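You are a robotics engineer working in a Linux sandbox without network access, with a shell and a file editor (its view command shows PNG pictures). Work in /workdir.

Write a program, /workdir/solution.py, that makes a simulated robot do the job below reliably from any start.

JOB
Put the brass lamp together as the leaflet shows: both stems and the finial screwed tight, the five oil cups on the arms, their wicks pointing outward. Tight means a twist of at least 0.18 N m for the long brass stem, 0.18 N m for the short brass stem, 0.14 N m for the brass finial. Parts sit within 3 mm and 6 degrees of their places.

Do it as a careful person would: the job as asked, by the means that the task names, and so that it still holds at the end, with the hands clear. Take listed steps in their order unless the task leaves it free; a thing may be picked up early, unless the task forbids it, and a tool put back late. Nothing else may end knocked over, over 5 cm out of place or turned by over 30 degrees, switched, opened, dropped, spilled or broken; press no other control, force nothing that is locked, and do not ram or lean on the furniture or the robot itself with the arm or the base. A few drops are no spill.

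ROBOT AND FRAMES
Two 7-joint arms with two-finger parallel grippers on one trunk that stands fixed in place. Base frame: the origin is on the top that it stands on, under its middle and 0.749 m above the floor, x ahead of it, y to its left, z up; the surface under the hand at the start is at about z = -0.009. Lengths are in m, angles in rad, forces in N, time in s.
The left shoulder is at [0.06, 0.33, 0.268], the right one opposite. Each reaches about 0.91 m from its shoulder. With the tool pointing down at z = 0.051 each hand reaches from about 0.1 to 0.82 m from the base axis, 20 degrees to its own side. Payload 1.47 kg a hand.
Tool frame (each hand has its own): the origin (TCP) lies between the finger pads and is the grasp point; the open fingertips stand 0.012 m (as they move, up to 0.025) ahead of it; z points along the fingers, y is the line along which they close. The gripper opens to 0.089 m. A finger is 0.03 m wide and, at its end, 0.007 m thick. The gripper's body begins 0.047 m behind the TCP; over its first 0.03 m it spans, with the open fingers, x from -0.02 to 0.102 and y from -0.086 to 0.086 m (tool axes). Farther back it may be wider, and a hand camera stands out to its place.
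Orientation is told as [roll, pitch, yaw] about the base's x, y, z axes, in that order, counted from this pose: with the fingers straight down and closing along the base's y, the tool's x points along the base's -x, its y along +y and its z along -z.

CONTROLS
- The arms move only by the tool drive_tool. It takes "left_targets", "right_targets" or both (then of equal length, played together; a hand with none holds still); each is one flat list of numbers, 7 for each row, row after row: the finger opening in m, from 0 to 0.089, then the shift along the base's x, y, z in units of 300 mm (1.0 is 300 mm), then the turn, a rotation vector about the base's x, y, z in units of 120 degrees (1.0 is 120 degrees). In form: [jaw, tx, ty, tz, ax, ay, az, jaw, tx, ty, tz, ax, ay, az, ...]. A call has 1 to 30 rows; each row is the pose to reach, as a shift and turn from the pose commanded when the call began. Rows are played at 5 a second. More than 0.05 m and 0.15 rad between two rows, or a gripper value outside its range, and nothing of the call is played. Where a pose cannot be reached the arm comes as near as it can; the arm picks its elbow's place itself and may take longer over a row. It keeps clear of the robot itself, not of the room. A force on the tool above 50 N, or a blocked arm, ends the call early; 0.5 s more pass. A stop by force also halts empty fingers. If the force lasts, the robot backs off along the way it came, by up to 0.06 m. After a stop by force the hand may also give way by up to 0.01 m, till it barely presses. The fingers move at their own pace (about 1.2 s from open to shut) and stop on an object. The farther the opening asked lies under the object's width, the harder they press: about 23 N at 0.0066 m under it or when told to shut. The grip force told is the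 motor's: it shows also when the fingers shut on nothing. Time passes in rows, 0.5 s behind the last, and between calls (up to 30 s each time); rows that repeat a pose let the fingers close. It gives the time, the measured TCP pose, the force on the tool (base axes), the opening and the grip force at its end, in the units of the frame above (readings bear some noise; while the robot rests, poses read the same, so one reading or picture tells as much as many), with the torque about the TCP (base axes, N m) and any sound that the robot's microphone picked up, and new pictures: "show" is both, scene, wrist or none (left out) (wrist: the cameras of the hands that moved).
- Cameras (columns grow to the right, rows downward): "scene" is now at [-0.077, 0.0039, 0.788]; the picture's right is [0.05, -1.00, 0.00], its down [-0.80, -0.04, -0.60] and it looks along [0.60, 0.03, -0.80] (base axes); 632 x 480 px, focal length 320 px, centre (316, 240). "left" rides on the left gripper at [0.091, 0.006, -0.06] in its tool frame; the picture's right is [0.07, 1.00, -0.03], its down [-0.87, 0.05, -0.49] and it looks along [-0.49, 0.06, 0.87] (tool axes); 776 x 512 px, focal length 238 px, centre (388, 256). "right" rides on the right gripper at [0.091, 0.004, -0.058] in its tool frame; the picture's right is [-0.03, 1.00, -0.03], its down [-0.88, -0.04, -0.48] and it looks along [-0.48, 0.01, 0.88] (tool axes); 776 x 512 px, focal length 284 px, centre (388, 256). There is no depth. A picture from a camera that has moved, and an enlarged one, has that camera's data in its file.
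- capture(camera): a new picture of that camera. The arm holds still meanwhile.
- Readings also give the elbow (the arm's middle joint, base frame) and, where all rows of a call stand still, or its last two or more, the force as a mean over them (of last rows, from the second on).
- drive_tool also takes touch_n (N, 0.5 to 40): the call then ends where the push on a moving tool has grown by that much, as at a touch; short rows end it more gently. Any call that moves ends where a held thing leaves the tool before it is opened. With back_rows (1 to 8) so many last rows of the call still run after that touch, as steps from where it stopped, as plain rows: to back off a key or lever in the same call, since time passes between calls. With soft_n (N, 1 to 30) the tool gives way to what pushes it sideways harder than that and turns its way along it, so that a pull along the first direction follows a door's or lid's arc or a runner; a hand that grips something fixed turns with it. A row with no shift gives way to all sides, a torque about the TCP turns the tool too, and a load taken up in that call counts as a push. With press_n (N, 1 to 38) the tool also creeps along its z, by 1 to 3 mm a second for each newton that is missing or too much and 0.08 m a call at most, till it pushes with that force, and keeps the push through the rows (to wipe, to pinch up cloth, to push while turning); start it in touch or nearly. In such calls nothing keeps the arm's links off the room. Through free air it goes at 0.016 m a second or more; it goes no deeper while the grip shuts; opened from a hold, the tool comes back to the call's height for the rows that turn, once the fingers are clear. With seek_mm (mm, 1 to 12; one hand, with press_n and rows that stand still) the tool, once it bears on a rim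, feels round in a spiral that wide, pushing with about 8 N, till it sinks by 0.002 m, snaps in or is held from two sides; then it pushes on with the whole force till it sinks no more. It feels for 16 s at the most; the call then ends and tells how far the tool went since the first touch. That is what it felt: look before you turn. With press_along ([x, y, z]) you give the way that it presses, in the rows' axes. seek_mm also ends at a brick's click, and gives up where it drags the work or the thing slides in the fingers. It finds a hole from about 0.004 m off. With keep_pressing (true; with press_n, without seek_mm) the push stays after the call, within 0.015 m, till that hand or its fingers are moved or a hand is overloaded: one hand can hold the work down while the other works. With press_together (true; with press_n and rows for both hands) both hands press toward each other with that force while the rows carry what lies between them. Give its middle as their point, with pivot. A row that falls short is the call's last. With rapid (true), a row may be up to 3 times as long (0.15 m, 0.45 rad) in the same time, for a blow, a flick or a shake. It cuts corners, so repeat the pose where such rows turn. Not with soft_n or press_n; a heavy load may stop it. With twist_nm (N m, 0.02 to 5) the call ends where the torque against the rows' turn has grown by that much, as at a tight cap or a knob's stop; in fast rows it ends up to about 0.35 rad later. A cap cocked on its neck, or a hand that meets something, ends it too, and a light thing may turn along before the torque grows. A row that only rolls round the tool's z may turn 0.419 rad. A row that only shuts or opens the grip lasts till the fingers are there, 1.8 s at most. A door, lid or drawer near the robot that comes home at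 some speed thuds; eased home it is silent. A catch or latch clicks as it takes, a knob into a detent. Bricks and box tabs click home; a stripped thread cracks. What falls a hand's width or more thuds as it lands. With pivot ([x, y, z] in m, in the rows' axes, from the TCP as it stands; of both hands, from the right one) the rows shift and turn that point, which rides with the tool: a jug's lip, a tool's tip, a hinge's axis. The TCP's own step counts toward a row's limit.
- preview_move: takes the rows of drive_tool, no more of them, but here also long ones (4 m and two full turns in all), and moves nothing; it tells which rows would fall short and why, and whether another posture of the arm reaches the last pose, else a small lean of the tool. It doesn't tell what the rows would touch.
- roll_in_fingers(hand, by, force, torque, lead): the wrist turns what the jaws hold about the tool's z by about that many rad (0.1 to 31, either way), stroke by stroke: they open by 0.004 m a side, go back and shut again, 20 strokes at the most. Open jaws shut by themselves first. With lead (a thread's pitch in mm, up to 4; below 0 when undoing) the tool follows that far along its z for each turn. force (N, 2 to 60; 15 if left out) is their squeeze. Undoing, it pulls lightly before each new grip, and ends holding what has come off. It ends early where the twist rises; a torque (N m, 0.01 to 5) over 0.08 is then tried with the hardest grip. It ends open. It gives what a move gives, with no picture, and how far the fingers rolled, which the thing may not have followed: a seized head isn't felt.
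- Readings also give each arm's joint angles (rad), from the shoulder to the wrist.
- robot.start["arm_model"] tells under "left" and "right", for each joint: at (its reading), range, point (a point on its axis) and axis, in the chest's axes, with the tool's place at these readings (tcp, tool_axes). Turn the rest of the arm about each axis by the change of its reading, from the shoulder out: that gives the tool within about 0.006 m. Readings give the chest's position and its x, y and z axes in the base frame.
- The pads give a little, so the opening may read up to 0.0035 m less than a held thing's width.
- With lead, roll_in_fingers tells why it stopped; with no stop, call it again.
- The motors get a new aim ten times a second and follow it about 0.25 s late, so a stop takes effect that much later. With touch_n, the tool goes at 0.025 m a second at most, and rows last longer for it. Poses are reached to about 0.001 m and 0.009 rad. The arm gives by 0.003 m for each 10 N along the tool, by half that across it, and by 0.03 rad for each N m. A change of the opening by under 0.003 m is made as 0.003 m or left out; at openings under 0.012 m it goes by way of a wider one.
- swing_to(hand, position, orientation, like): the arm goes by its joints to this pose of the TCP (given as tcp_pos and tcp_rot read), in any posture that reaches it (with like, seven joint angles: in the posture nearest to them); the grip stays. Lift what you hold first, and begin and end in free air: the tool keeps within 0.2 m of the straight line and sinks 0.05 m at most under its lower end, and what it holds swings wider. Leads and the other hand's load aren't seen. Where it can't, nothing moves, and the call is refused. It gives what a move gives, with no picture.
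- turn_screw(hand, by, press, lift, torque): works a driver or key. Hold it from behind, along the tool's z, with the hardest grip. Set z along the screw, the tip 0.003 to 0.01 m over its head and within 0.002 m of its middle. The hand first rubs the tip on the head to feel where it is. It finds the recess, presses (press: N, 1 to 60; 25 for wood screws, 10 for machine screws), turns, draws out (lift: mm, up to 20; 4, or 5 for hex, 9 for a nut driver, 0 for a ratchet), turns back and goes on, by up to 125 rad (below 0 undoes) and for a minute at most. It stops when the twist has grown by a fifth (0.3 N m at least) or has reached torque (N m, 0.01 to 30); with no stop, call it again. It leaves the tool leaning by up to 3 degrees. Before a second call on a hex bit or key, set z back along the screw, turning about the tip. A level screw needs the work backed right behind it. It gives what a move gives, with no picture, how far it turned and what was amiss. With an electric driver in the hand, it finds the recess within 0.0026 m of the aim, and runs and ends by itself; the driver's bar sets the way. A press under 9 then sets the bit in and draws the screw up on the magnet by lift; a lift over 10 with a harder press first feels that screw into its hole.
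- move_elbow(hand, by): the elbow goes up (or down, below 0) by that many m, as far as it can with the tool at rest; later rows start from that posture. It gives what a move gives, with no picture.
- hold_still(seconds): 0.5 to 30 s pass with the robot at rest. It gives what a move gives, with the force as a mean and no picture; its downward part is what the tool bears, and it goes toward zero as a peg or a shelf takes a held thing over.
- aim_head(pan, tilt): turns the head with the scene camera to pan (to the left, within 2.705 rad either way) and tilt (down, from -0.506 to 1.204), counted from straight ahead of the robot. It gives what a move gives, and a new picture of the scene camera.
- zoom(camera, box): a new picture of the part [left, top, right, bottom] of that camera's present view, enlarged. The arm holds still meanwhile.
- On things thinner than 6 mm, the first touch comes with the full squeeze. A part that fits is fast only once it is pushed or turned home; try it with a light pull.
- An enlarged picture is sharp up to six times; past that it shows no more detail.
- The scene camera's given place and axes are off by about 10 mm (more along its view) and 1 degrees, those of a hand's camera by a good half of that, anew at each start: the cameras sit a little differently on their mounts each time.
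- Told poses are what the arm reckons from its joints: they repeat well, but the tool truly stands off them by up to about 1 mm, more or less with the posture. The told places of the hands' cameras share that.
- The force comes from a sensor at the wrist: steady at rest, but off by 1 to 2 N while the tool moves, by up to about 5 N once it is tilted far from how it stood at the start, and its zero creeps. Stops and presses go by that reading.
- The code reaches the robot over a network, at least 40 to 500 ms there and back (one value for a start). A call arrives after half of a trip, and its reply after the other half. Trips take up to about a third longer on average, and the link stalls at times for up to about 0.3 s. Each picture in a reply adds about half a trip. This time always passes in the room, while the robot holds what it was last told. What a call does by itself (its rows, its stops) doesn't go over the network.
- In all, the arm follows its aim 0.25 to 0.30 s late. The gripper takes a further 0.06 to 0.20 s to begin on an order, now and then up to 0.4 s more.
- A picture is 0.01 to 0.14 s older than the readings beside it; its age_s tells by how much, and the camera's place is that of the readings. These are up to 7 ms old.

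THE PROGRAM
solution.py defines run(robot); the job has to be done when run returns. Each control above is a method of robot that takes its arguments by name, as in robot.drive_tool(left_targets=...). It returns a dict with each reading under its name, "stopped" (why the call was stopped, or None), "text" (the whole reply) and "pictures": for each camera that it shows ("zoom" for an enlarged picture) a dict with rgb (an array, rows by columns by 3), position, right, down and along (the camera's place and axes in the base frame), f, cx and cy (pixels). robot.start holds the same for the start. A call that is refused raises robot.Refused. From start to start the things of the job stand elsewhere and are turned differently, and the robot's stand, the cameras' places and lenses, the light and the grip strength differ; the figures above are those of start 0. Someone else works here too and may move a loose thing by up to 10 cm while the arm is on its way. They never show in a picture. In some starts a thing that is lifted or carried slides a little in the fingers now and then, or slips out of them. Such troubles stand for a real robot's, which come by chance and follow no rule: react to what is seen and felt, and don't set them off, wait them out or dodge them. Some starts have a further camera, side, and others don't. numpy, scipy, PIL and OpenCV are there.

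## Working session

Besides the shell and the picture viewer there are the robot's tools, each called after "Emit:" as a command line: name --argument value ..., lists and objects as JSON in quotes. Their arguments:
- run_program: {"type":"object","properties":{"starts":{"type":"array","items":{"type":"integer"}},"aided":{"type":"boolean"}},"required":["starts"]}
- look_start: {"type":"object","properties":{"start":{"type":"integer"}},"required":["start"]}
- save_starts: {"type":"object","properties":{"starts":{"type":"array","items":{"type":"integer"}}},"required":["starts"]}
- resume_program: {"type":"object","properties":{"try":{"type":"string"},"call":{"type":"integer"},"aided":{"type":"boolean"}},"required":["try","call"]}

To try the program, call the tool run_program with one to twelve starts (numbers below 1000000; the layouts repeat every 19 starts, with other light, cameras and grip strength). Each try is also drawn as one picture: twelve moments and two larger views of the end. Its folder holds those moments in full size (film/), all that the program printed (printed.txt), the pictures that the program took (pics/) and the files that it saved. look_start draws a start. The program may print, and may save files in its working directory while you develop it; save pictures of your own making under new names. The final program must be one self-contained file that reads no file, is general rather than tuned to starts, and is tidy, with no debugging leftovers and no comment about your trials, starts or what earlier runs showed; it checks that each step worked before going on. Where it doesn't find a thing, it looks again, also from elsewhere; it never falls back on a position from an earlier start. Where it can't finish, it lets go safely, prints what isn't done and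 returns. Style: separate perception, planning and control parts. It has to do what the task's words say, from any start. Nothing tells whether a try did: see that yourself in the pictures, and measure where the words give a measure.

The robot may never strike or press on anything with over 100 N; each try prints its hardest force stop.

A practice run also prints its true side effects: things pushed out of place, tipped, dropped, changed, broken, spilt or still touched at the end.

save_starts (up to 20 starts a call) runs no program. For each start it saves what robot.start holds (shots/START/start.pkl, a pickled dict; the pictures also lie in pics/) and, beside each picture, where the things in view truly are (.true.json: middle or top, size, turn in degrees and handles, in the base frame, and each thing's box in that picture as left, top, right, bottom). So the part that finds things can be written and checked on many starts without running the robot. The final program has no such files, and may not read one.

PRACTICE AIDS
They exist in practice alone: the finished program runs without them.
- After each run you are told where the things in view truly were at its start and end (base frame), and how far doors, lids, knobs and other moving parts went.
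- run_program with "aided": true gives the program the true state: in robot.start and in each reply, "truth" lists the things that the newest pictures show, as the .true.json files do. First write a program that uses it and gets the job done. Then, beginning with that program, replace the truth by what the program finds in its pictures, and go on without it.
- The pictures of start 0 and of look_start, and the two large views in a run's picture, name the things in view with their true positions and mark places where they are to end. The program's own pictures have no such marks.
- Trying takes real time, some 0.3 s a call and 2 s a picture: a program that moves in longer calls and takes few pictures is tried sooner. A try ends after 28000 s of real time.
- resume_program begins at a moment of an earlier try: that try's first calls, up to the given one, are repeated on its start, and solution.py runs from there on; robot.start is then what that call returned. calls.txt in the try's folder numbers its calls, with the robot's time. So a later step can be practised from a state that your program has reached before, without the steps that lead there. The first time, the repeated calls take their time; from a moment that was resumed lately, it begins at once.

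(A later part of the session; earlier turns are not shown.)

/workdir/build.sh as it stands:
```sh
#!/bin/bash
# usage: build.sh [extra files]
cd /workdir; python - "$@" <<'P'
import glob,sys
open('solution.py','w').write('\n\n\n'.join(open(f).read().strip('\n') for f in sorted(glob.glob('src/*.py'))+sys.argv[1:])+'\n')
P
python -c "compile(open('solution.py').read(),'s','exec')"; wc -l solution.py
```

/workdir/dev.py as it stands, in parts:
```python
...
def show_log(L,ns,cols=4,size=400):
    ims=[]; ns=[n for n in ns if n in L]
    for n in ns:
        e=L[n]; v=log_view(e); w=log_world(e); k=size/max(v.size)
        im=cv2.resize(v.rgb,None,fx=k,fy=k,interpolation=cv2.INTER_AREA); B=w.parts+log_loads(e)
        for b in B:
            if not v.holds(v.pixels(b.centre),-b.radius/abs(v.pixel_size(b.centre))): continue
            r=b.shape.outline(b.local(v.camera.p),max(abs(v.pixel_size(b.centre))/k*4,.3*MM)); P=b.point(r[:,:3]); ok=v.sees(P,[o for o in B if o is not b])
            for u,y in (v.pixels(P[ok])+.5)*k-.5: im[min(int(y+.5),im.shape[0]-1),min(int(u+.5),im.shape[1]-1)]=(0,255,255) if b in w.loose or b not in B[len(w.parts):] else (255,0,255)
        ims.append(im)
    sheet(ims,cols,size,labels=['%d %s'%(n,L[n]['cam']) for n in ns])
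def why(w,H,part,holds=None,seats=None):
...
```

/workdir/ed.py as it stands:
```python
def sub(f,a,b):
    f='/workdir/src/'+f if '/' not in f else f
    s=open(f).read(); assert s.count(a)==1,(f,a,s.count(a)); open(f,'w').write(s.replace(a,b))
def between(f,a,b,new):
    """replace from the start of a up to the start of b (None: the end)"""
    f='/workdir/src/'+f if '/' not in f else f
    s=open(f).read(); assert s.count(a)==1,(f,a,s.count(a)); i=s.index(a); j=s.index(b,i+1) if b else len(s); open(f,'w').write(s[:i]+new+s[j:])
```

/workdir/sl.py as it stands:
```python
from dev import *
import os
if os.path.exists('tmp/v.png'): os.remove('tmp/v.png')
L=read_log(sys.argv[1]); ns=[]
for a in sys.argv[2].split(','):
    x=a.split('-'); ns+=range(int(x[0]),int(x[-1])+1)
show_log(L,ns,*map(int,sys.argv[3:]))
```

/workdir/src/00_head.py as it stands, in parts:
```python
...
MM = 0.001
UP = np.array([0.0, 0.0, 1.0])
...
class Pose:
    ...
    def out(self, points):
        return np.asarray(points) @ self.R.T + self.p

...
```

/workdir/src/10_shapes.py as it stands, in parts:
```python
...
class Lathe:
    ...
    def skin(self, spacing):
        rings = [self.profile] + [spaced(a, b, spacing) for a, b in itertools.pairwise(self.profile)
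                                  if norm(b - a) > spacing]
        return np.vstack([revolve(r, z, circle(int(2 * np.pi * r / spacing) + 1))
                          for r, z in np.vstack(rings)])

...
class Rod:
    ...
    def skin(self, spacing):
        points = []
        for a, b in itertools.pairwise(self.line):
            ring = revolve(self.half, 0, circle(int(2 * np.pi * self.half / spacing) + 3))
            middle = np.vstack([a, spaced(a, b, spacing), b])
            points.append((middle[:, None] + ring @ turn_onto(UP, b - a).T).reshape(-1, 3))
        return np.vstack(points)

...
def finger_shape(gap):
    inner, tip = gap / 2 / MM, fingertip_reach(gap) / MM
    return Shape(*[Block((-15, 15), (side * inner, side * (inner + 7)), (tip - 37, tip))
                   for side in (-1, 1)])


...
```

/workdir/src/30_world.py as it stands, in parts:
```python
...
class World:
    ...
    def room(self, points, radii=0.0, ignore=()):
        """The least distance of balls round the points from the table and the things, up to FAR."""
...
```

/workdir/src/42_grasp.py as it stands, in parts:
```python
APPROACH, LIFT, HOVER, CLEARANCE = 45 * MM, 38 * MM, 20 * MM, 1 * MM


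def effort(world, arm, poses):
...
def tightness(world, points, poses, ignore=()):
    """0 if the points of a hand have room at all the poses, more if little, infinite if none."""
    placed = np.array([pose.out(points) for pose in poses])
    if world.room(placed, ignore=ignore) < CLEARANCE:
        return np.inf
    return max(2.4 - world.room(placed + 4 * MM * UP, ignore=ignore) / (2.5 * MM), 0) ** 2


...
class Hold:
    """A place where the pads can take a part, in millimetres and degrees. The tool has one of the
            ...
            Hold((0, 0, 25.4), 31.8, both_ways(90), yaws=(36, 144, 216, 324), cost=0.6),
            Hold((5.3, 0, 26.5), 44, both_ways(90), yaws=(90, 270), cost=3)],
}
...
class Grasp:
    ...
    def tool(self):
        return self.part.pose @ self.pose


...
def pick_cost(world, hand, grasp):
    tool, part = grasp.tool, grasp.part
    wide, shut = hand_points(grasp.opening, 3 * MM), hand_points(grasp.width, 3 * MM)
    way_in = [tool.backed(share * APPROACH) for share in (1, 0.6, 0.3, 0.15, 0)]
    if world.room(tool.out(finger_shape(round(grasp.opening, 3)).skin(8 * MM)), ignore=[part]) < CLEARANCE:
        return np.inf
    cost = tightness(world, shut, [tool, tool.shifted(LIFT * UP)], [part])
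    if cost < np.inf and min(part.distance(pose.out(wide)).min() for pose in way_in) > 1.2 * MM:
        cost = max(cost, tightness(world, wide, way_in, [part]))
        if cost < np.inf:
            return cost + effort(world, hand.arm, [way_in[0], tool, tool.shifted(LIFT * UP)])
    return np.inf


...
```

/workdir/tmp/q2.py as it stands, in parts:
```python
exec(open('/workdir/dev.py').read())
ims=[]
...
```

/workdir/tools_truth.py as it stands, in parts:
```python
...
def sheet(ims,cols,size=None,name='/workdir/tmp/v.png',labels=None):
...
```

View /workdir/tmp/v.png

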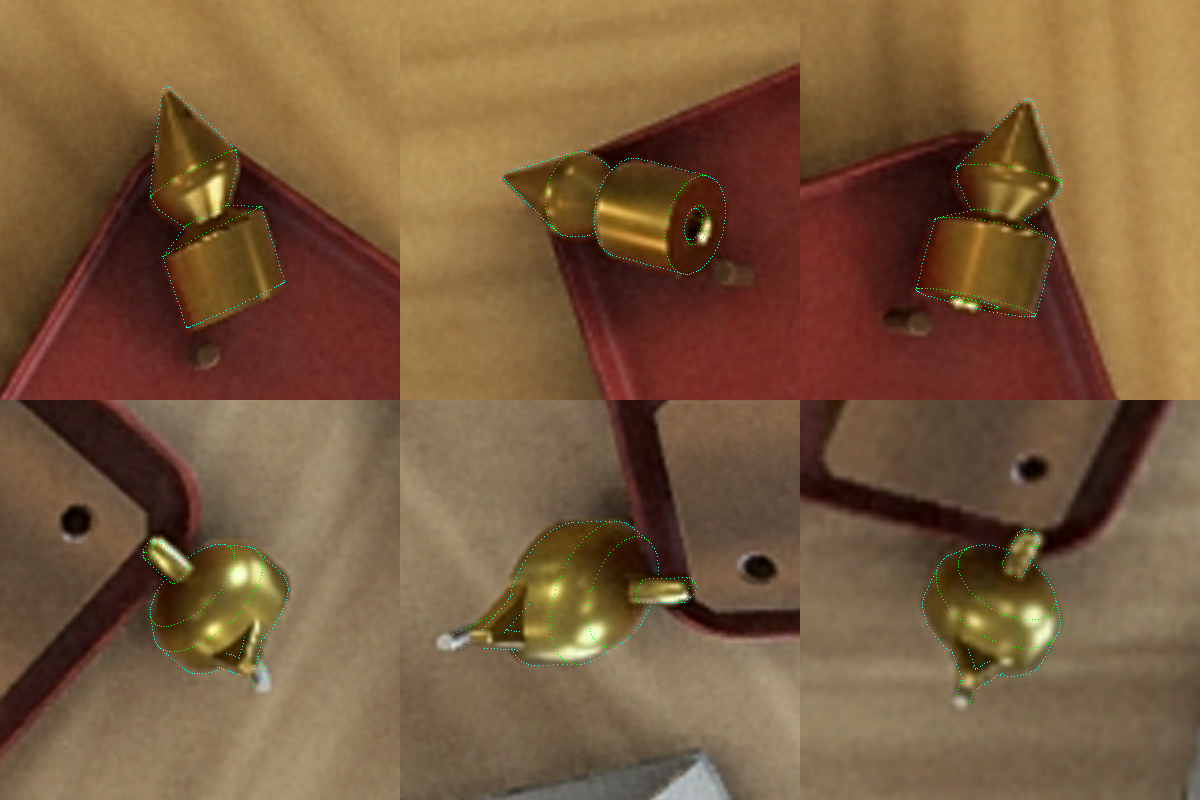

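```bash
cd /workdir && python - <<'P'
from ed import *
sub('42_grasp.py','''    if world.room(placed, ignore=ignore) < CLEARANCE:''','''    if world.room(placed + FELT * UP, ignore=ignore) < CLEARANCE:''')
sub('42_grasp.py','''    if world.room(tool.out(finger_shape(round(grasp.opening, 3)).skin(8 * MM)), ignore=[part]) < CLEARANCE:''','''    if tightness(world, finger_shape(round(grasp.opening, 3)).skin(8 * MM), [tool], [part]) == np.inf:''')
sub('42_grasp.py','APPROACH, LIFT, HOVER, CLEARANCE = 45 * MM, 38 * MM, 20 * MM, 1 * MM\n','APPROACH, LIFT, HOVER, CLEARANCE = 45 * MM, 38 * MM, 20 * MM, 1 * MM\nFELT = 1.7 * MM  # A hand that comes down stops at a touch, so it may aim this much too low.\n')
sub('42_grasp.py','''            Hold((5.3, 0, 26.5)''','''            Hold((0, 0, 33), 31.8, (-80, 80, -90, 90), yaws=(0, 180, 36, 144, 216, 324), cost=5),
            Hold((5.3, 0, 26.5)''')
P
python tmp/q1.py; ./build.sh exp/dbg.py
```

```text
   direct finial     right h17 lean -90 depth 1.5 spare 14 slant 6 roll -1 cost 6.3 pick 0.6 1.6s
0 short stem 92 [('tray', 12)]
   direct short stem right h18 lean -90 depth 1.5 spare 14 slant 2 roll 0 cost 6.2 pick 0.1 1.7s
0 finial 90 [('tray', 8)]
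   direct finial     right h17 lean -90 depth 1.5 spare 14 slant 0 roll 0 cost 6.2 pick 0.5 1.5s
27 long stem 89 [('tray', 81)]
   direct long stem  right h18 lean 70 depth 6.0 spare 5 slant 19 roll 0 cost 6.7 pick 1.1 10.1s
30 wheel 3 [('tray', 17)]
   direct wheel      left h12 lean -20 depth 6.0 spare 28 slant 23 roll -2 cost 1.6 pick 0.8 0.7s
30 cup 91 [('tray', 10), ('leaflet', 75)]
   direct cup        left h33 lean -90 depth 6.0 spare 14 slant 17 roll 17 cost 7.1 pick 0.1 0.3s
31 cup 54 [('tray', 7)]
   direct cup        left h25 lean -30 depth 1.5 spare 14 slant 24 roll 5 cost 7.6 pick 0.6 3.5s
2158 solution.py
```

Emit:
run_program --starts '[22,13,29,0]' --aided true

```text
start 22: the program ran to its end; ended at 702 s after 195 calls; force stops 0; side effects: none; picture: runs/019_start22/film.png
truly, at the start (base frame, m): brass lamp foot middle [0.49, 0.024, 0.025], turned -168.0 degrees; brass drip dish middle [0.462, -0.324, 0.003], turned 36.0 degrees; brass collar middle [0.573, -0.352, 0.0], turned -33.0 degrees; brass arm wheel middle [0.593, 0.308, 0.002], turned -48.0 degrees; brass oil cup middle [0.675, 0.2, 0.012], turned -80.0 degrees; brass oil cup middle [0.619, 0.224, 0.012], turned -80.0 degrees; brass oil cup middle [0.575, 0.182, 0.012], turned -80.0 degrees; brass oil cup middle [0.519, 0.206, 0.012], turned -80.0 degrees; brass oil cup middle [0.454, 0.246, 0.004], turned -179.0 degrees; long brass stem middle [0.401, -0.119, 0.005], turned 3.0 degrees; short brass stem middle [0.506, -0.115, 0.003], turned 72.0 degrees; brass finial middle [0.538, -0.241, 0.005], turned 19.0 degrees; red cup tray middle [0.559, 0.271, 0.0], turned 100.0 degrees; teal t-shirt middle [0.344, 0.555, 0.022], its own corners (two of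 the hem, then the upper outer ends) [[0.349, 0.634, -0.008], [0.349, 0.561, -0.008], [0.241, 0.518, -0.009], [0.427, 0.6, -0.009]], the middle of its top edge [0.312, 0.475, -0.005], 20% lying open; brass lamp leaflet middle [0.224, 0.128, 0.123], turned 78.0 degrees; red stem tray middle [0.532, -0.305, -0.003], turned 73.0 degrees
truly, at the end (base frame, m): brass lamp foot middle [0.49, 0.024, 0.025], turned -169.0 degrees; brass drip dish middle [0.49, 0.025, 0.039], turned 34.0 degrees; brass collar middle [0.491, 0.024, 0.112], turned -32.0 degrees; brass arm wheel middle [0.593, 0.308, 0.002], turned -48.0 degrees; brass oil cup middle [0.619, 0.224, 0.012], turned -80.0 degrees; brass oil cup middle [0.575, 0.182, 0.012], turned -80.0 degrees; brass oil cup middle [0.519, 0.206, 0.012], turned -80.0 degrees; brass oil cup middle [0.454, 0.246, 0.004], turned -179.0 degrees; long brass stem middle [0.49, 0.024, 0.089], turned -138.0 degrees; short brass stem middle [0.49, 0.024, 0.157], turned -111.0 degrees; brass finial middle [0.538, -0.243, 0.005], turned -39.0 degrees; red stem tray middle [0.532, -0.305, -0.003], turned 73.0 degrees; red cup tray middle [0.559, 0.271, 0.0], turned 100.0 degrees; teal t-shirt middle [0.344, 0.555, 0.022], its own corners (two of the hem, then the upper outer ends) [[0.349, 0.634, -0.008], [0.349, 0.561, -0.008], [0.241, 0.518, -0.009], [0.427, 0.6, -0.009]], the middle of its top edge [0.312, 0.475, -0.005], 20% lying open; brass lamp leaflet middle [0.224, 0.128, 0.123], turned 78.0 degrees
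Setback: no hand gets over the short stem.
Setback: no hand gets over the short stem.
Setback: no hand gets over the short stem.
Setback: no hand gets over the short stem.
Setback: no hand gets over the short stem.
Setback: no hand gets over the short stem.
Setback: no hand gets over the short stem.
Setback: no hand gets over the short stem.
Setback: no hand gets over the short stem.
Setback: no hand gets over the short stem.
Setback: no hand gets over the short stem.
Setback: no hand gets over the short stem.
Setback: no hand gets over the short stem.

start 13: the program ran to its end; ended at 1127 s after 646 calls; force stops 0; side effects: none; picture: runs/019_start13/film.png
truly, at the start (base frame, m): brass lamp foot middle [0.596, 0.091, 0.033], turned 73.0 degrees; brass drip dish middle [0.491, -0.263, 0.009], turned -61.0 degrees; brass collar middle [0.658, -0.276, 0.006], turned -59.0 degrees; brass arm wheel middle [0.571, 0.367, 0.008], turned 30.0 degrees; brass oil cup middle [0.704, 0.264, 0.019], turned -75.0 degrees; brass oil cup middle [0.639, 0.285, 0.019], turned -75.0 degrees; brass oil cup middle [0.594, 0.234, 0.019], turned -75.0 degrees; brass oil cup middle [0.529, 0.255, 0.019], turned -75.0 degrees; brass oil cup middle [0.455, 0.35, 0.008], turned -63.0 degrees; long brass stem middle [0.458, -0.037, 0.011], turned -11.0 degrees; short brass stem middle [0.651, -0.205, 0.013], turned 165.0 degrees; brass finial middle [0.591, -0.029, 0.008], turned 17.0 degrees; brass lamp leaflet middle [0.253, -0.014, 0.128], turned 94.0 degrees; red cup tray middle [0.568, 0.33, 0.005], turned 105.0 degrees; teal t-shirt middle [0.323, 0.634, 0.027], its own corners (two of the hem, then the upper outer ends) [[0.319, 0.713, -0.004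], [0.327, 0.641, -0.004], [0.225, 0.585, -0.004], [0.4, 0.688, -0.004]], the middle of its top edge [0.301, 0.55, 0.0], 20% lying open; red stem tray middle [0.569, -0.224, 0.003], turned 86.0 degrees
truly, at the end (base frame, m): brass lamp foot middle [0.595, 0.091, 0.033], turned 71.0 degrees; brass drip dish middle [0.596, 0.091, 0.049], turned -63.0 degrees; brass collar middle [0.595, 0.091, 0.13], turned -33.0 degrees; brass arm wheel middle [0.601, 0.089, 0.194], turned -107.0 degrees; brass oil cup middle [0.661, 0.07, 0.207], turned -17.0 degrees; brass oil cup middle [0.635, 0.147, 0.207], turned 55.0 degrees; brass oil cup middle [0.597, 0.022, 0.207], turned -89.0 degrees; brass oil cup middle [0.554, 0.146, 0.207], turned 127.0 degrees; brass oil cup middle [0.53, 0.068, 0.207], turned -161.0 degrees; long brass stem middle [0.595, 0.091, 0.104], turned 126.0 degrees; short brass stem middle [0.595, 0.091, 0.177], turned 160.0 degrees; brass finial middle [0.595, 0.091, 0.233], turned 34.0 degrees; red cup tray middle [0.568, 0.33, 0.005], turned 105.0 degrees; red stem tray middle [0.569, -0.224, 0.003], turned 86.0 degrees; teal t-shirt middle [0.323, 0.634, 0.027], its own corners (two of the hem, then the upper outer ends) [[0.319, 0.713, -0.004], [0.327, 0.641, -0.004], [0.225, 0.585, -0.004], [0.4, 0.688, -0.004]], the middle of its top edge [0.301, 0.55, 0.0], 20% lying open
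Setback: the finial is not screwed tight.
Setback: the cup does not go into its place.
Setback: the cup is no longer where it was.

start 29: the program ran to its end; ended at 917 s after 503 calls; force stops 0; side effects: none; picture: runs/019_start29/film.png
truly, at the start (base frame, m): brass lamp foot middle [0.585, -0.021, 0.036], turned -1.0 degrees; brass drip dish middle [0.376, -0.328, 0.013], turned 59.0 degrees; brass collar middle [0.509, -0.372, 0.01], turned -21.0 degrees; brass arm wheel middle [0.556, 0.342, 0.012], turned -119.0 degrees; brass oil cup middle [0.611, 0.192, 0.022], turned -94.0 degrees; brass oil cup middle [0.559, 0.232, 0.022], turned -94.0 degrees; brass oil cup middle [0.502, 0.2, 0.022], turned -94.0 degrees; brass oil cup middle [0.449, 0.24, 0.022], turned -94.0 degrees; brass oil cup middle [0.352, 0.262, 0.013], turned -21.0 degrees; long brass stem middle [0.518, -0.117, 0.014], turned 2.0 degrees; short brass stem middle [0.541, -0.237, 0.041], turned -138.0 degrees; brass finial middle [0.485, -0.297, 0.015], turned -123.0 degrees; red cup tray middle [0.509, 0.296, 0.009], turned 86.0 degrees; brass lamp leaflet middle [0.191, 0.046, 0.131], turned 87.0 degrees; red stem tray middle [0.459, -0.295, 0.006], turned 76.0 degrees; teal t-shirt middle [0.312, 0.583, 0.031], its own corners (two of the hem, then the upper outer ends) [[0.316, 0.662, 0.0], [0.317, 0.59, 0.0], [0.21, 0.544, 0.0], [0.394, 0.63, 0.0]], the middle of its top edge [0.282, 0.502, 0.004], 20% lying open
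truly, at the end (base frame, m): brass lamp foot middle [0.601, -0.019, 0.036], turned -8.0 degrees; brass drip dish middle [0.602, -0.02, 0.051], turned -5.0 degrees; brass collar middle [0.601, -0.02, 0.13], turned -24.0 degrees; brass arm wheel middle [0.604, -0.026, 0.192], turned -160.0 degrees; brass oil cup middle [0.669, -0.018, 0.204], turned 1.0 degrees; brass oil cup middle [0.549, -0.06, 0.204], turned -142.0 degrees; brass oil cup middle [0.547, 0.017, 0.204], turned 146.0 degrees; brass oil cup middle [0.624, -0.083, 0.204], turned -70.0 degrees; brass oil cup middle [0.62, 0.044, 0.204], turned 74.0 degrees; long brass stem middle [0.601, -0.019, 0.105], turned 162.0 degrees; short brass stem middle [0.601, -0.019, 0.175], turned -147.0 degrees; brass finial middle [0.601, -0.019, 0.229], turned -158.0 degrees; red stem tray middle [0.459, -0.295, 0.006], turned 76.0 degrees; red cup tray middle [0.509, 0.296, 0.009], turned 86.0 degrees; teal t-shirt middle [0.312, 0.583, 0.031], its own corners (two of the hem, then the upper outer ends) [[0.316, 0.662, 0.0], [0.317, 0.59, 0.0], [0.21, 0.544, 0.0], [0.394, 0.63, 0.0]], the middle of its top edge [0.282, 0.502, 0.004], 20% lying open
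Setback: the long stem is not screwed tight.
Setback: no hand gets over the short stem.
Setback: no hand gets over the short stem.

start 0: the program ran to its end; ended at 786 s after 202 calls; force stops 0; side effects: none; picture: runs/019_start0/film.png
truly, at the start (base frame, m): brass lamp foot middle [0.546, 0.081, 0.026], turned -154.0 degrees; brass drip dish middle [0.568, -0.218, 0.004], turned 85.0 degrees; brass collar middle [0.693, -0.181, 0.001], turned -13.0 degrees; brass arm wheel middle [0.599, 0.385, 0.003], turned 79.0 degrees; brass oil cup middle [0.675, 0.24, 0.013], turned -97.0 degrees; brass oil cup middle [0.627, 0.28, 0.013], turned -93.0 degrees; brass oil cup middle [0.572, 0.253, 0.013], turned -97.0 degrees; brass oil cup middle [0.524, 0.293, 0.013], turned -97.0 degrees; brass oil cup middle [0.4, 0.264, -0.002], turned 86.0 degrees; long brass stem middle [0.472, -0.063, 0.006], turned -19.0 degrees; short brass stem middle [0.532, -0.121, 0.007], turned -167.0 degrees; brass finial middle [0.69, -0.064, 0.007], turned -17.0 degrees; red cup tray middle [0.583, 0.343, 0.0], turned 83.0 degrees; brass lamp leaflet middle [0.254, 0.036, 0.123], turned 89.0 degrees; red stem tray middle [0.608, -0.189, -0.002], turned 108.0 degrees; teal t-shirt middle [0.279, 0.585, 0.023], its own corners (two of the hem, then the upper outer ends) [[0.268, 0.664, -0.008], [0.283, 0.593, -0.008], [0.185, 0.528, -0.008], [0.351, 0.646, -0.008]], the middle of its top edge [0.264, 0.5, -0.004], 20% lying open
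truly, at the end (base frame, m): brass lamp foot middle [0.548, 0.083, 0.026], turned -165.0 degrees; brass drip dish middle [0.549, 0.083, 0.04], turned 79.0 degrees; brass collar middle [0.549, 0.083, 0.115], turned -13.0 degrees; brass arm wheel middle [0.599, 0.385, 0.003], turned 79.0 degrees; brass oil cup middle [0.675, 0.24, 0.013], turned -97.0 degrees; brass oil cup middle [0.627, 0.28, 0.013], turned -93.0 degrees; brass oil cup middle [0.572, 0.253, 0.013], turned -97.0 degrees; brass oil cup middle [0.524, 0.293, 0.013], turned -97.0 degrees; brass oil cup middle [0.4, 0.264, -0.002], turned 86.0 degrees; long brass stem middle [0.548, 0.083, 0.091], turned 88.0 degrees; short brass stem middle [0.548, 0.083, 0.161], turned -93.0 degrees; brass finial middle [0.69, -0.064, 0.007], turned -17.0 degrees; red cup tray middle [0.583, 0.343, 0.0], turned 83.0 degrees; red stem tray middle [0.608, -0.189, -0.002], turned 108.0 degrees; teal t-shirt middle [0.279, 0.585, 0.023], its own corners (two of the hem, then the upper outer ends) [[0.268, 0.664, -0.008], [0.283, 0.593, -0.008], [0.185, 0.528, -0.008], [0.351, 0.646, -0.008]], the middle of its top edge [0.264, 0.5, -0.004], 20% lying open
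Setback: no hand gets over the short stem.
Setback: no hand gets over the short stem.
Setback: no hand gets over the short stem.
Setback: no hand gets over the short stem.
Setback: no hand gets over the short stem.
Setback: no hand gets over the short stem.
Setback: no hand gets over the short stem.
Setback: no hand gets over the short stem.
Setback: no hand gets over the short stem.
Setback: no hand gets over the short stem.
Setback: no hand gets over the short stem.
Setback: no hand gets over the short stem.
Setback: no hand gets over the short stem.
```

View /workdir/runs/019_start13/film.png

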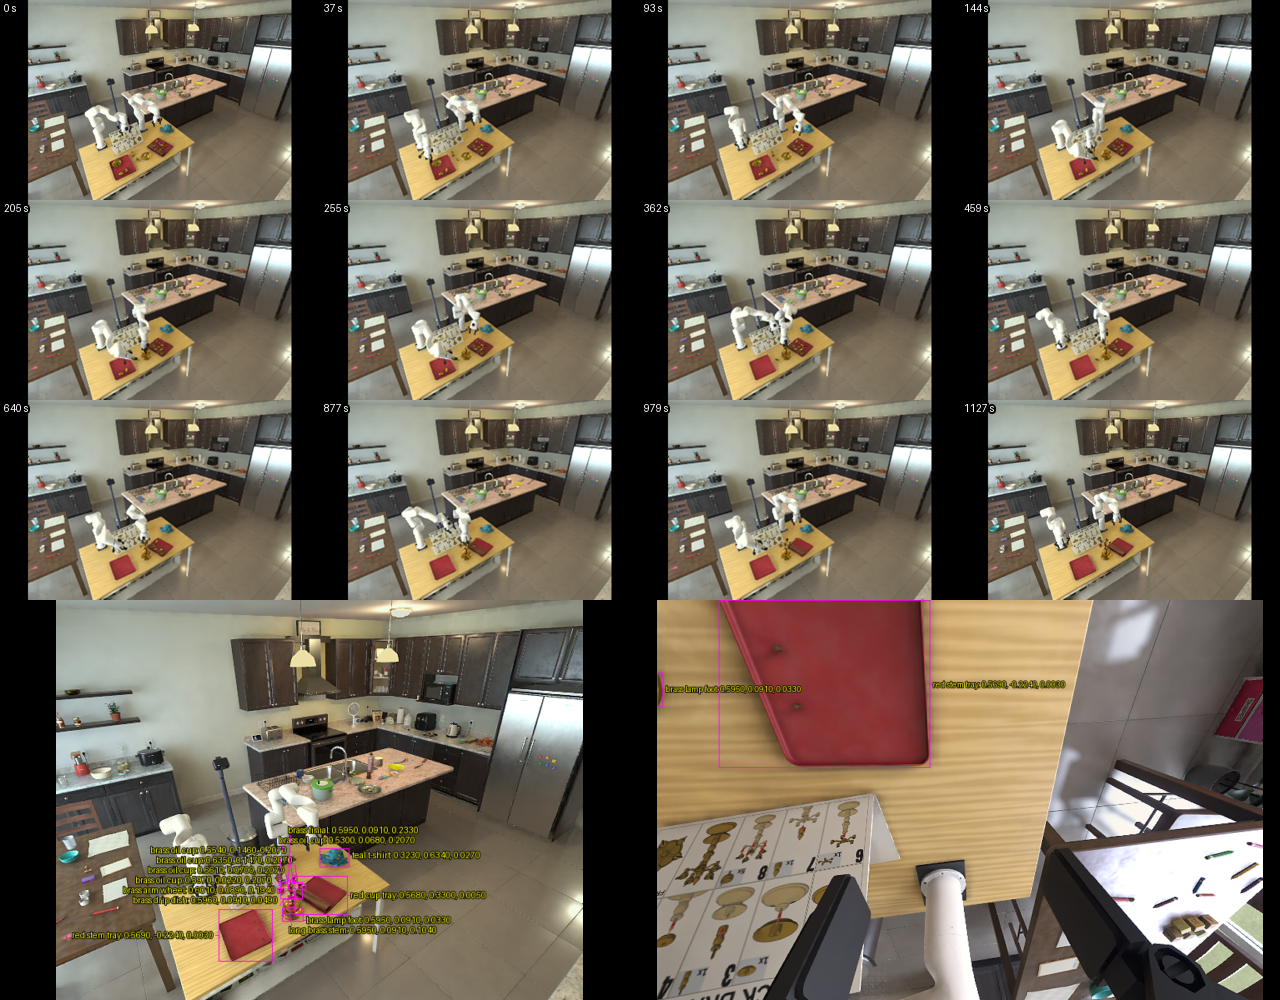

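```bash
cd /workdir && cat > nt.sh <<'P'
#!/bin/bash
# nt.sh run from to : compact notes
awk -v a=$2 -v b=$3 '{n=($1=="#")?$2:$1} n>=a&&n<=b' /workdir/runs/$1/notes.txt | grep -v -E "${4:- load }" | sed -E 's/ +/ /g; s/\[ /[/g; s/ \]/]/g; s/drive_tool stopped in//; s/\((left|right) hand\): the//; s/force on the tool changed by as much as was asked/touch/; s/torque grew by the amount asked/twist/' | cut -c1-190
P
chmod +x nt.sh; grep -E "plan|SETBACK" runs/019_start13/notes.txt | sed -E 's/ +/ /g; s/p\[.*kind=//' | cut -c1-90; n=$(grep -m1 "kind=finial" runs/019_start13/notes.txt | awk '{print $1}'); ./nt.sh 019_start13 $((n+15)) $((n+115))
```

```text
 27 55 plan r dish(0, 5) place=[ 0. 0. 11.]
 53 127 plan l long stem(-70, 9) place=[ 0. 0. 27.]
 120 242 plan r collar(0, 5.3) place=[0. 0. 7.]
 147 292 plan r short stem(-80, 9) place=[ 0. 0. 18.]
 212 409 plan l wheel(0, 9) place=[ 8.9 -6.47 12. ]
 238 448 plan l finial(-90, 6) place=[ 0. 0. 17.]
 323 620 SETBACK why=the finial is not screwed tight
 343 645 plan l cup(-30, 9) place=[ 0. 0. 25.4]
 416 728 SETBACK why=the cup does not go into its place
 421 742 SETBACK why=the cup is no longer where it was
 421 742 plan l cup(0, 9) place=[ 0. 0. 25.4]
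 445 776 plan l cup(0, 9) place=[ 0. 0. 25.4]
 470 812 plan l cup(0, 9) place=[ 0. 0. 25.4]
 500 861 plan l cup(0, 9) place=[ 0. 0. 25.4]
 551 964 plan l cup(30, 9) place=[ 0. 0. 25.4]
 580 1027 plan l cup(0, 9) place=[ 0. 0. 25.4]
 607 1063 plan l cup(0, 9) place=[ 0. 0. 25.4]
 255 491 joint l p[584.3 74.8 253.5] F[-0.2 0.8 -1.2] g27.6/25 <finial s0.83 t0.2 T[595 90 265] t0 y-123 e[0.1 -0.2 -1.1]> off=[0.52 -0.44 30.05] turn=[0.11 0.16 -0.]
 257 493 joint l p[584. 74.7 237.5] F[-0.2 0.5 -1.2] g27.6/24 <finial s0.82 t0.2 T[594 90 249] t0 y-123 e[0.6 -0.1 -1.2]> off=[-0.54 -1.25 13.9] turn=[0.16 0.13 0.]
 259 495 joint l p[582.8 75.8 236.8] F[-0.1 0.6 -1.4] g27.6/25 <finial s0.81 t0.3 T[593 91 249] t0 y-123 e[0.7 -0.9 -1.4]> off=[-1.44 -0.44 13.67] turn=[0.21 0.15 -0.]
 261 496 joint l p[584.5 77.6 236.9] F[-0.1 0.4 -1.6] g27.6/25 <finial s0.82 t0.2 T[595 92 249] t0 y-123 e[-0. 0.3 -1.4]> off=[0.2 1.65 13.69] turn=[0.2 0.07 -0.]
 263 498 joint l p[584.7 75.2 236.6] F[-0.2 0.5 -1.4] g27.6/26 <finial s0.82 t0.2 T[595 90 249] t0 y-123 e[0.5 -0.1 -1.4]> off=[0.52 -0.62 13.61] turn=[0.22 0.09 -0.]
 # 264  row 8  touch
 265 500 joint l p[584.3 75.9 229.4] F[-0.5 0.6 0.1] g27.6/25 <finial s0.79 t0.1 T[595 91 241] t0 y-123 e[0.2 -0.3 -0.3]> off=[0.29 0.26 6.77] turn=[0.04 0.04 0.]
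 268 504 confirm <finial s0.77 t0.4 T[595 91 241] t0 y-123 e[-0.5 -1.5 -0.8]> off=[-1.64 -2.48 8.73] turn=[0.21 0.4 134.7]
 273 516 confirm <finial s0.71 t0.3 T[595 91 241] t0 y-123 e[-0.3 -1.9 0.9]> off=[-0.42 -0.96 10.38] turn=[0.13 -0.41 134.93]
 277 529 rolled l p[595.1 90.6 238.2] F[-2.8 1.9 -0.2] g27.6/25 twist=[0.01 0.03 0.02] angle=5.5
 278 529 height <finial s0.71 t0.3 T[595 91 240] t0 y-79 e[-0.3 -1.9 1.9]>
 282 541 rolled l p[595.5 90.7 237.2] F[-0.1 1. -0.5] g27.6/25 twist=[-0.02 -0.03 -0.03] angle=5.48
 283 541 height <finial s0.71 t0.3 T[595 91 239] t0 y-32 e[-0.3 -1.9 2.9]>
 287 554 rolled l p[595.8 90.8 236.3] F[1.5 2.3 -0.4] g27.6/25 twist=[-0.04 0. -0.01] angle=5.46
 288 554 height <finial s0.71 t0.3 T[595 91 238] t0 y16 e[-0.3 -1.9 3.9]>
 292 564 rolled l p[595.8 90.7 234.9] F[1.4 2.5 -0.5] g27.6/25 twist=[-0.12 -0.05 -0.03] angle=5.48
 293 564 height <finial s0.71 t0.3 T[595 91 237] t0 y60 e[-0.3 -1.9 4.9]>
 297 576 rolled l p[595.7 90.6 233.6] F[2.1 2.6 -0.6] g27.6/25 twist=[-0.13 -0.09 -0.01] angle=5.48
 298 576 height <finial s0.71 t0.3 T[595 91 236] t0 y106 e[-0.3 -1.9 5.9]>
 302 587 rolled l p[595. 90.4 233.4] F[-3.9 2.7 0.1] g27.2/25 twist=[-0.01 -0.02 0.02] angle=5.47
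 303 587 height <finial s0.71 t0.3 T[595 91 235] t0 y159 e[-0.3 -1.9 6.9]>
 307 597 rolled l p[595.6 90.4 232.1] F[1.6 2.7 -0.5] g27.2/25 twist=[-0.06 -0.08 -0.04] angle=5.49
 308 597 height <finial s0.71 t0.3 T[595 91 233] t0 y-159 e[-0.3 -1.9 8.9]>
 # 312  row 9  twist
 312 606 rolled l p[595.3 90.3 231.8] F[2.6 -0.4 -0.7] g27.6/25 twist=[-0.1 0.02 -0.04] angle=5.48
 313 606 height <finial s0.71 t0.3 T[595 91 233] t0 y55 e[-0.3 -1.9 8.9]>
 # 317  row 9  twist
 317 614 tight l p[594.2 91. 231.7] F[0.6 1.5 -0.6] g27.2/25 twist=[-0.03 0.05 -0.13] margin=1.4
 323 620 confirm <finial s0.69 t0.3 T[595 91 233] t0 y34 e[-0.1 -2.4 0.5]> off=[-0.5 -1.07 2.06] turn=[0.27 -0.05 0.28]
 323 620 SETBACK why=the finial is not screwed tight
 328 624 confirm <finial s0.68 t0.2 T[595 91 233] t0 y34 e[-0. -2.7 0.4]> off=[-0.52 -1. 1.95] turn=[0.22 -0.03 0.3]
 # 332  row 2  twist
 332 633 rolled l p[595.7 90.1 233.] F[1.9 1.5 -0.5] g27.2/25 twist=[0. 0. -0.16] angle=5.51
 333 633 height <finial s0.68 t0.2 T[595 91 233] t0 y39 e[-0. -2.7 0.4]>
 # 337  row 3  twist
 337 638 tight l p[595.6 90. 232.9] F[0.7 1.3 -0.4] g27.2/24 twist=[-0.02 0. -0.19] margin=1.4
 343 645 confirm <finial s0.69 t0.3 T[595 91 233] t0 y34 e[0.2 -2.5 0.5]> off=[-0.27 -0.97 1.98] turn=[0.32 0.04 -1.26]
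 343 645 plan l p[595.7 90.3 252.] F[0.5 0.9 -0.4] g57.3/0 kind=cup(-30, 9) place=[0. 0. 25.4]
 349 671 look l p[465.9 333.7 76.9] F[0.3 0.7 -0.3] g46.3/0 <cup s0.69 t47.0 T[455 350 8] t47 y-63> moved=[-0.05 0.13 0.01]
 350 675 down l p[459.9 342.4 32.9] F[0.2 0.9 -0.3] g46.3/0 short=0.26
 351 676 grip l p[459.7 342.1 32.8] F[0.3 0.9 -0.3] g32.3/24 width=32.26
```

```bash
cd /workdir && ./nt.sh 019_start13 352 385; echo ...; ./nt.sh 019_start13 421 650 "load|look|down|grip" | sed -E 's/p\[[^]]*\] //' | grep -E -v "joint.*off=\[[^ ]* [^ ]* (1[3-9]|[23][0-9])\."
```

```text
 357 684 joint l p[597.4 34.4 262.9] F[0.5 0.9 -0.8] g32.3/25 <cup s0.70 t0.2 T[597 22 239] t1 y-89> off=[0.94 0.07 31.21] turn=[-0.14 0.13 0.01]
 360 686 joint l p[596.9 34.5 246.5] F[0.6 1.1 -0.7] g32.3/25 <cup s0.78 t7.3 T[597 22 223] t1 y-89> off=[0.04 0.24 15.05] turn=[-0.64 7.25 -1.3]
 363 688 joint l p[591.5 33. 246.8] F[0.7 1. -1.] g32.3/24 <cup s0.42 t4.6 T[595 21 223] t7 y-88> off=[1.83 -0.64 14.66] turn=[-1.3 4.52 -31.95]
 366 692 joint l p[585.1 28. 246.7] F[0.8 1.1 -1.] g32.3/25 <cup s0.64 t11.9 T[596 20 223] t12 y-56> off=[-1.33 -0.63 15.83] turn=[5.17 -10.8 19.9]
 369 694 joint l p[594.1 33.4 246.8] F[0.5 1. -0.9] g32.3/25 <cup s0.60 t0.8 T[597 21 224] t1 y-76> off=[-1.17 -0.89 15.82] turn=[-0.76 -0.08 1.07]
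 372 696 joint l p[595.1 33.7 245.5] F[0.7 1. -1.2] g32.3/25 <cup s0.60 t0.8 T[598 22 222] t0 y-77> off=[-0.22 0.03 14.15] turn=[0.77 -0.17 -1.49]
 375 698 joint l p[595.4 33.3 247.] F[0.7 1.1 -0.9] g32.3/25 <cup s0.60 t0.7 T[599 21 223] t1 y-75> off=[0.39 -0.75 15.41] turn=[-0.63 0.27 6.84]
 378 700 joint l p[594.9 33.2 246.8] F[0.6 0.9 -1.2] g32.3/25 <cup s0.72 t0.7 T[597 21 223] t0 y-82> off=[-1.68 -0.6 15.69] turn=[0.52 0.54 7.43]
 381 702 joint l p[597.4 33.9 245.9] F[0.7 0.8 -0.7] g32.3/24 <cup s0.77 t8.1 T[598 22 222] t1 y-89> off=[-6.36 -0.22 14.59] turn=[-1.73 7.95 -2.83]
 384 705 joint l p[597.4 33.4 246.8] F[0.5 0.8 -0.9] g32.3/25 <cup s0.71 t7.1 T[602 22 223] t8 y-87> off=[7. 0.27 15.26] turn=[1.14 -7.03 -0.93]
...
 421 742 SETBACK why=the cup is no longer where it was
 421 742 plan l F[0.3 0.9 -0.6] g44.8/0 kind=cup(0, 9) place=[0. 0. 25.4]
 441 773 joint l F[0.6 0.9 -0.8] g32.3/24 <cup s0.64 t0.7 T[597 22 207] t1 y-89> off=[-0.17 0.38 -0.52] turn=[-0.69 -0.02 0.16]
 445 776 confirm <cup s0.67 t0.5 T[597 22 207] t0 y-89> off=[-0.01 0.64 -0.79] turn=[0.47 0.07 -0.06]
 445 776 plan l F[0.4 0.9 -0.7] g42.4/0 kind=cup(0, 9) place=[0. 0. 25.4]
 466 808 joint l F[0.3 1.1 -0.6] g32.3/25 <cup s0.68 t0.3 T[635 147 207] t0 y55> off=[0.25 0.28 -0.61] turn=[-0.24 -0.18 0.38]
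 470 812 confirm <cup s0.65 t0.2 T[635 147 207] t0 y55> off=[0.17 0.2 -0.78] turn=[-0.15 0.18 0.33]
 470 812 plan l F[0.2 1. -0.6] g42.4/0 kind=cup(0, 9) place=[0. 0. 25.4]
 496 857 joint l F[0.2 1.2 -0.7] g32.1/25 <cup s0.69 t0.4 T[661 70 207] t0 y-17> off=[-0.31 -0. -0.69] turn=[0.26 0.23 -0.17]
 500 861 confirm <cup s0.67 t0.5 T[661 70 206] t0 y-17> off=[-0.32 0.01 -0.86] turn=[0.19 0.48 -0.44]
 500 861 plan l F[0.3 1.5 -0.8] g42.4/0 kind=cup(0, 9) place=[0. 0. 25.4]
 521 907 joint l F[0.1 1.2 -0.4] g32.3/25 <cup s0.71 t0.2 T[554 146 208] t0 y127> off=[-0. 0.27 0.49] turn=[0.18 -0.04 -0.31]
 525 911 confirm <cup s0.71 t0.1 T[554 146 207] t0 y127> off=[-0.03 0.29 -0.77] turn=[-0.09 0.04 -0.04]
 551 964 survey lacking={}
 551 964 plan l F[0. 1.5 -0.7] g88.1/0 kind=cup(30, 9) place=[0. 0. 25.4]
 571 1011 joint l F[0.5 1.3 -0.2] g32.3/25 <cup s0.68 t0.3 T[530 68 207] t0 y-161> off=[0.47 -0.15 -0.24] turn=[0.16 -0.29 0.47]
 575 1015 confirm <cup s0.72 t0.2 T[530 68 207] t0 y-161> off=[0.16 -0.76 -0.5] turn=[0.11 -0.16 0.87]
 580 1027 inspect <cup s0.59 t0.6 T[597 22 207] t0 y-89> off=[-0.57 -0.15 -0.39] turn=[0.41 0.49 -0.63]
 580 1027 inspect <cup s0.63 t2.7 T[636 147 207] t0 y55> off=[1.2 3.74 -1.09] turn=[1.72 2.12 0.09]
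 580 1027 inspect <cup s0.58 t0.3 T[661 70 207] t0 y-17> off=[1.99 2.52 -1.98] turn=[0.34 0.01 -2.65]
 580 1027 inspect <cup s0.64 t0.1 T[554 146 207] t0 y127> off=[0.11 0.43 -0.64] turn=[-0.1 0.04 0.43]
 580 1027 inspect <cup s0.65 t0.4 T[530 68 207] t0 y-161> off=[-0.56 -1.66 -0.06] turn=[-0.45 0.01 2.18]
 580 1027 plan l F[0.2 1.3 -0.4] g87.6/0 kind=cup(0, 9) place=[0. 0. 25.4]
 603 1059 joint l F[0.3 1.6 -0.5] g32.3/25 <cup s0.70 t0.2 T[661 70 207] t0 y-17> off=[-0.54 0.19 -0.48] turn=[0.19 0.12 -0.12]
 607 1063 confirm <cup s0.67 t0.3 T[661 70 207] t0 y-17> off=[-0.6 0.17 -0.71] turn=[0.07 0.24 -0.4]
 607 1063 plan l F[0.4 1.3 -0.1] g42.4/0 kind=cup(0, 9) place=[0. 0. 25.4]
 632 1091 joint l F[0.1 1.2 -0.5] g32.3/25 <cup s0.65 t0.1 T[635 147 207] t0 y55> off=[-0.29 0.2 -0.76] turn=[0.05 0.05 0.33]
 636 1095 confirm <cup s0.65 t0.2 T[635 147 207] t0 y55> off=[-0.23 0.08 -0.64] turn=[-0.16 0.06 0.18]
 643 1111 inspect <cup s0.57 t0.6 T[597 22 207] t0 y-89> off=[-0.24 0.38 -0.75] turn=[0.49 0.4 -0.8]
 643 1111 inspect <cup s0.61 t0.2 T[554 146 207] t0 y127> off=[0.18 0.7 -0.69] turn=[0.18 0.09 1.1]
 643 1111 inspect <cup s0.57 t0.7 T[530 68 207] t0 y-161> off=[0.03 -0.6 -0.8] turn=[-0.58 -0.39 0.97]
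 643 1111 inspect <cup s0.58 t0.5 T[661 70 207] t0 y-17> off=[0.04 0.32 -0.71] turn=[0.41 -0.34 -2.04]
 643 1111 inspect <cup s0.55 t0.2 T[635 147 207] t0 y55> off=[0.09 0.27 -0.53] turn=[0.04 0.22 -0.56]
```

```bash
cd /workdir && python - <<'P'
from ed import *
sub('/workdir/dev.py',"    sheet(ims,cols,size,labels=['%d %s'","    sheet(ims,cols,(size,size*2//3),labels=['%d %s'")
P
python sl.py 019_start13 355-363,579-580 3 520
```

```text
(no output)
```

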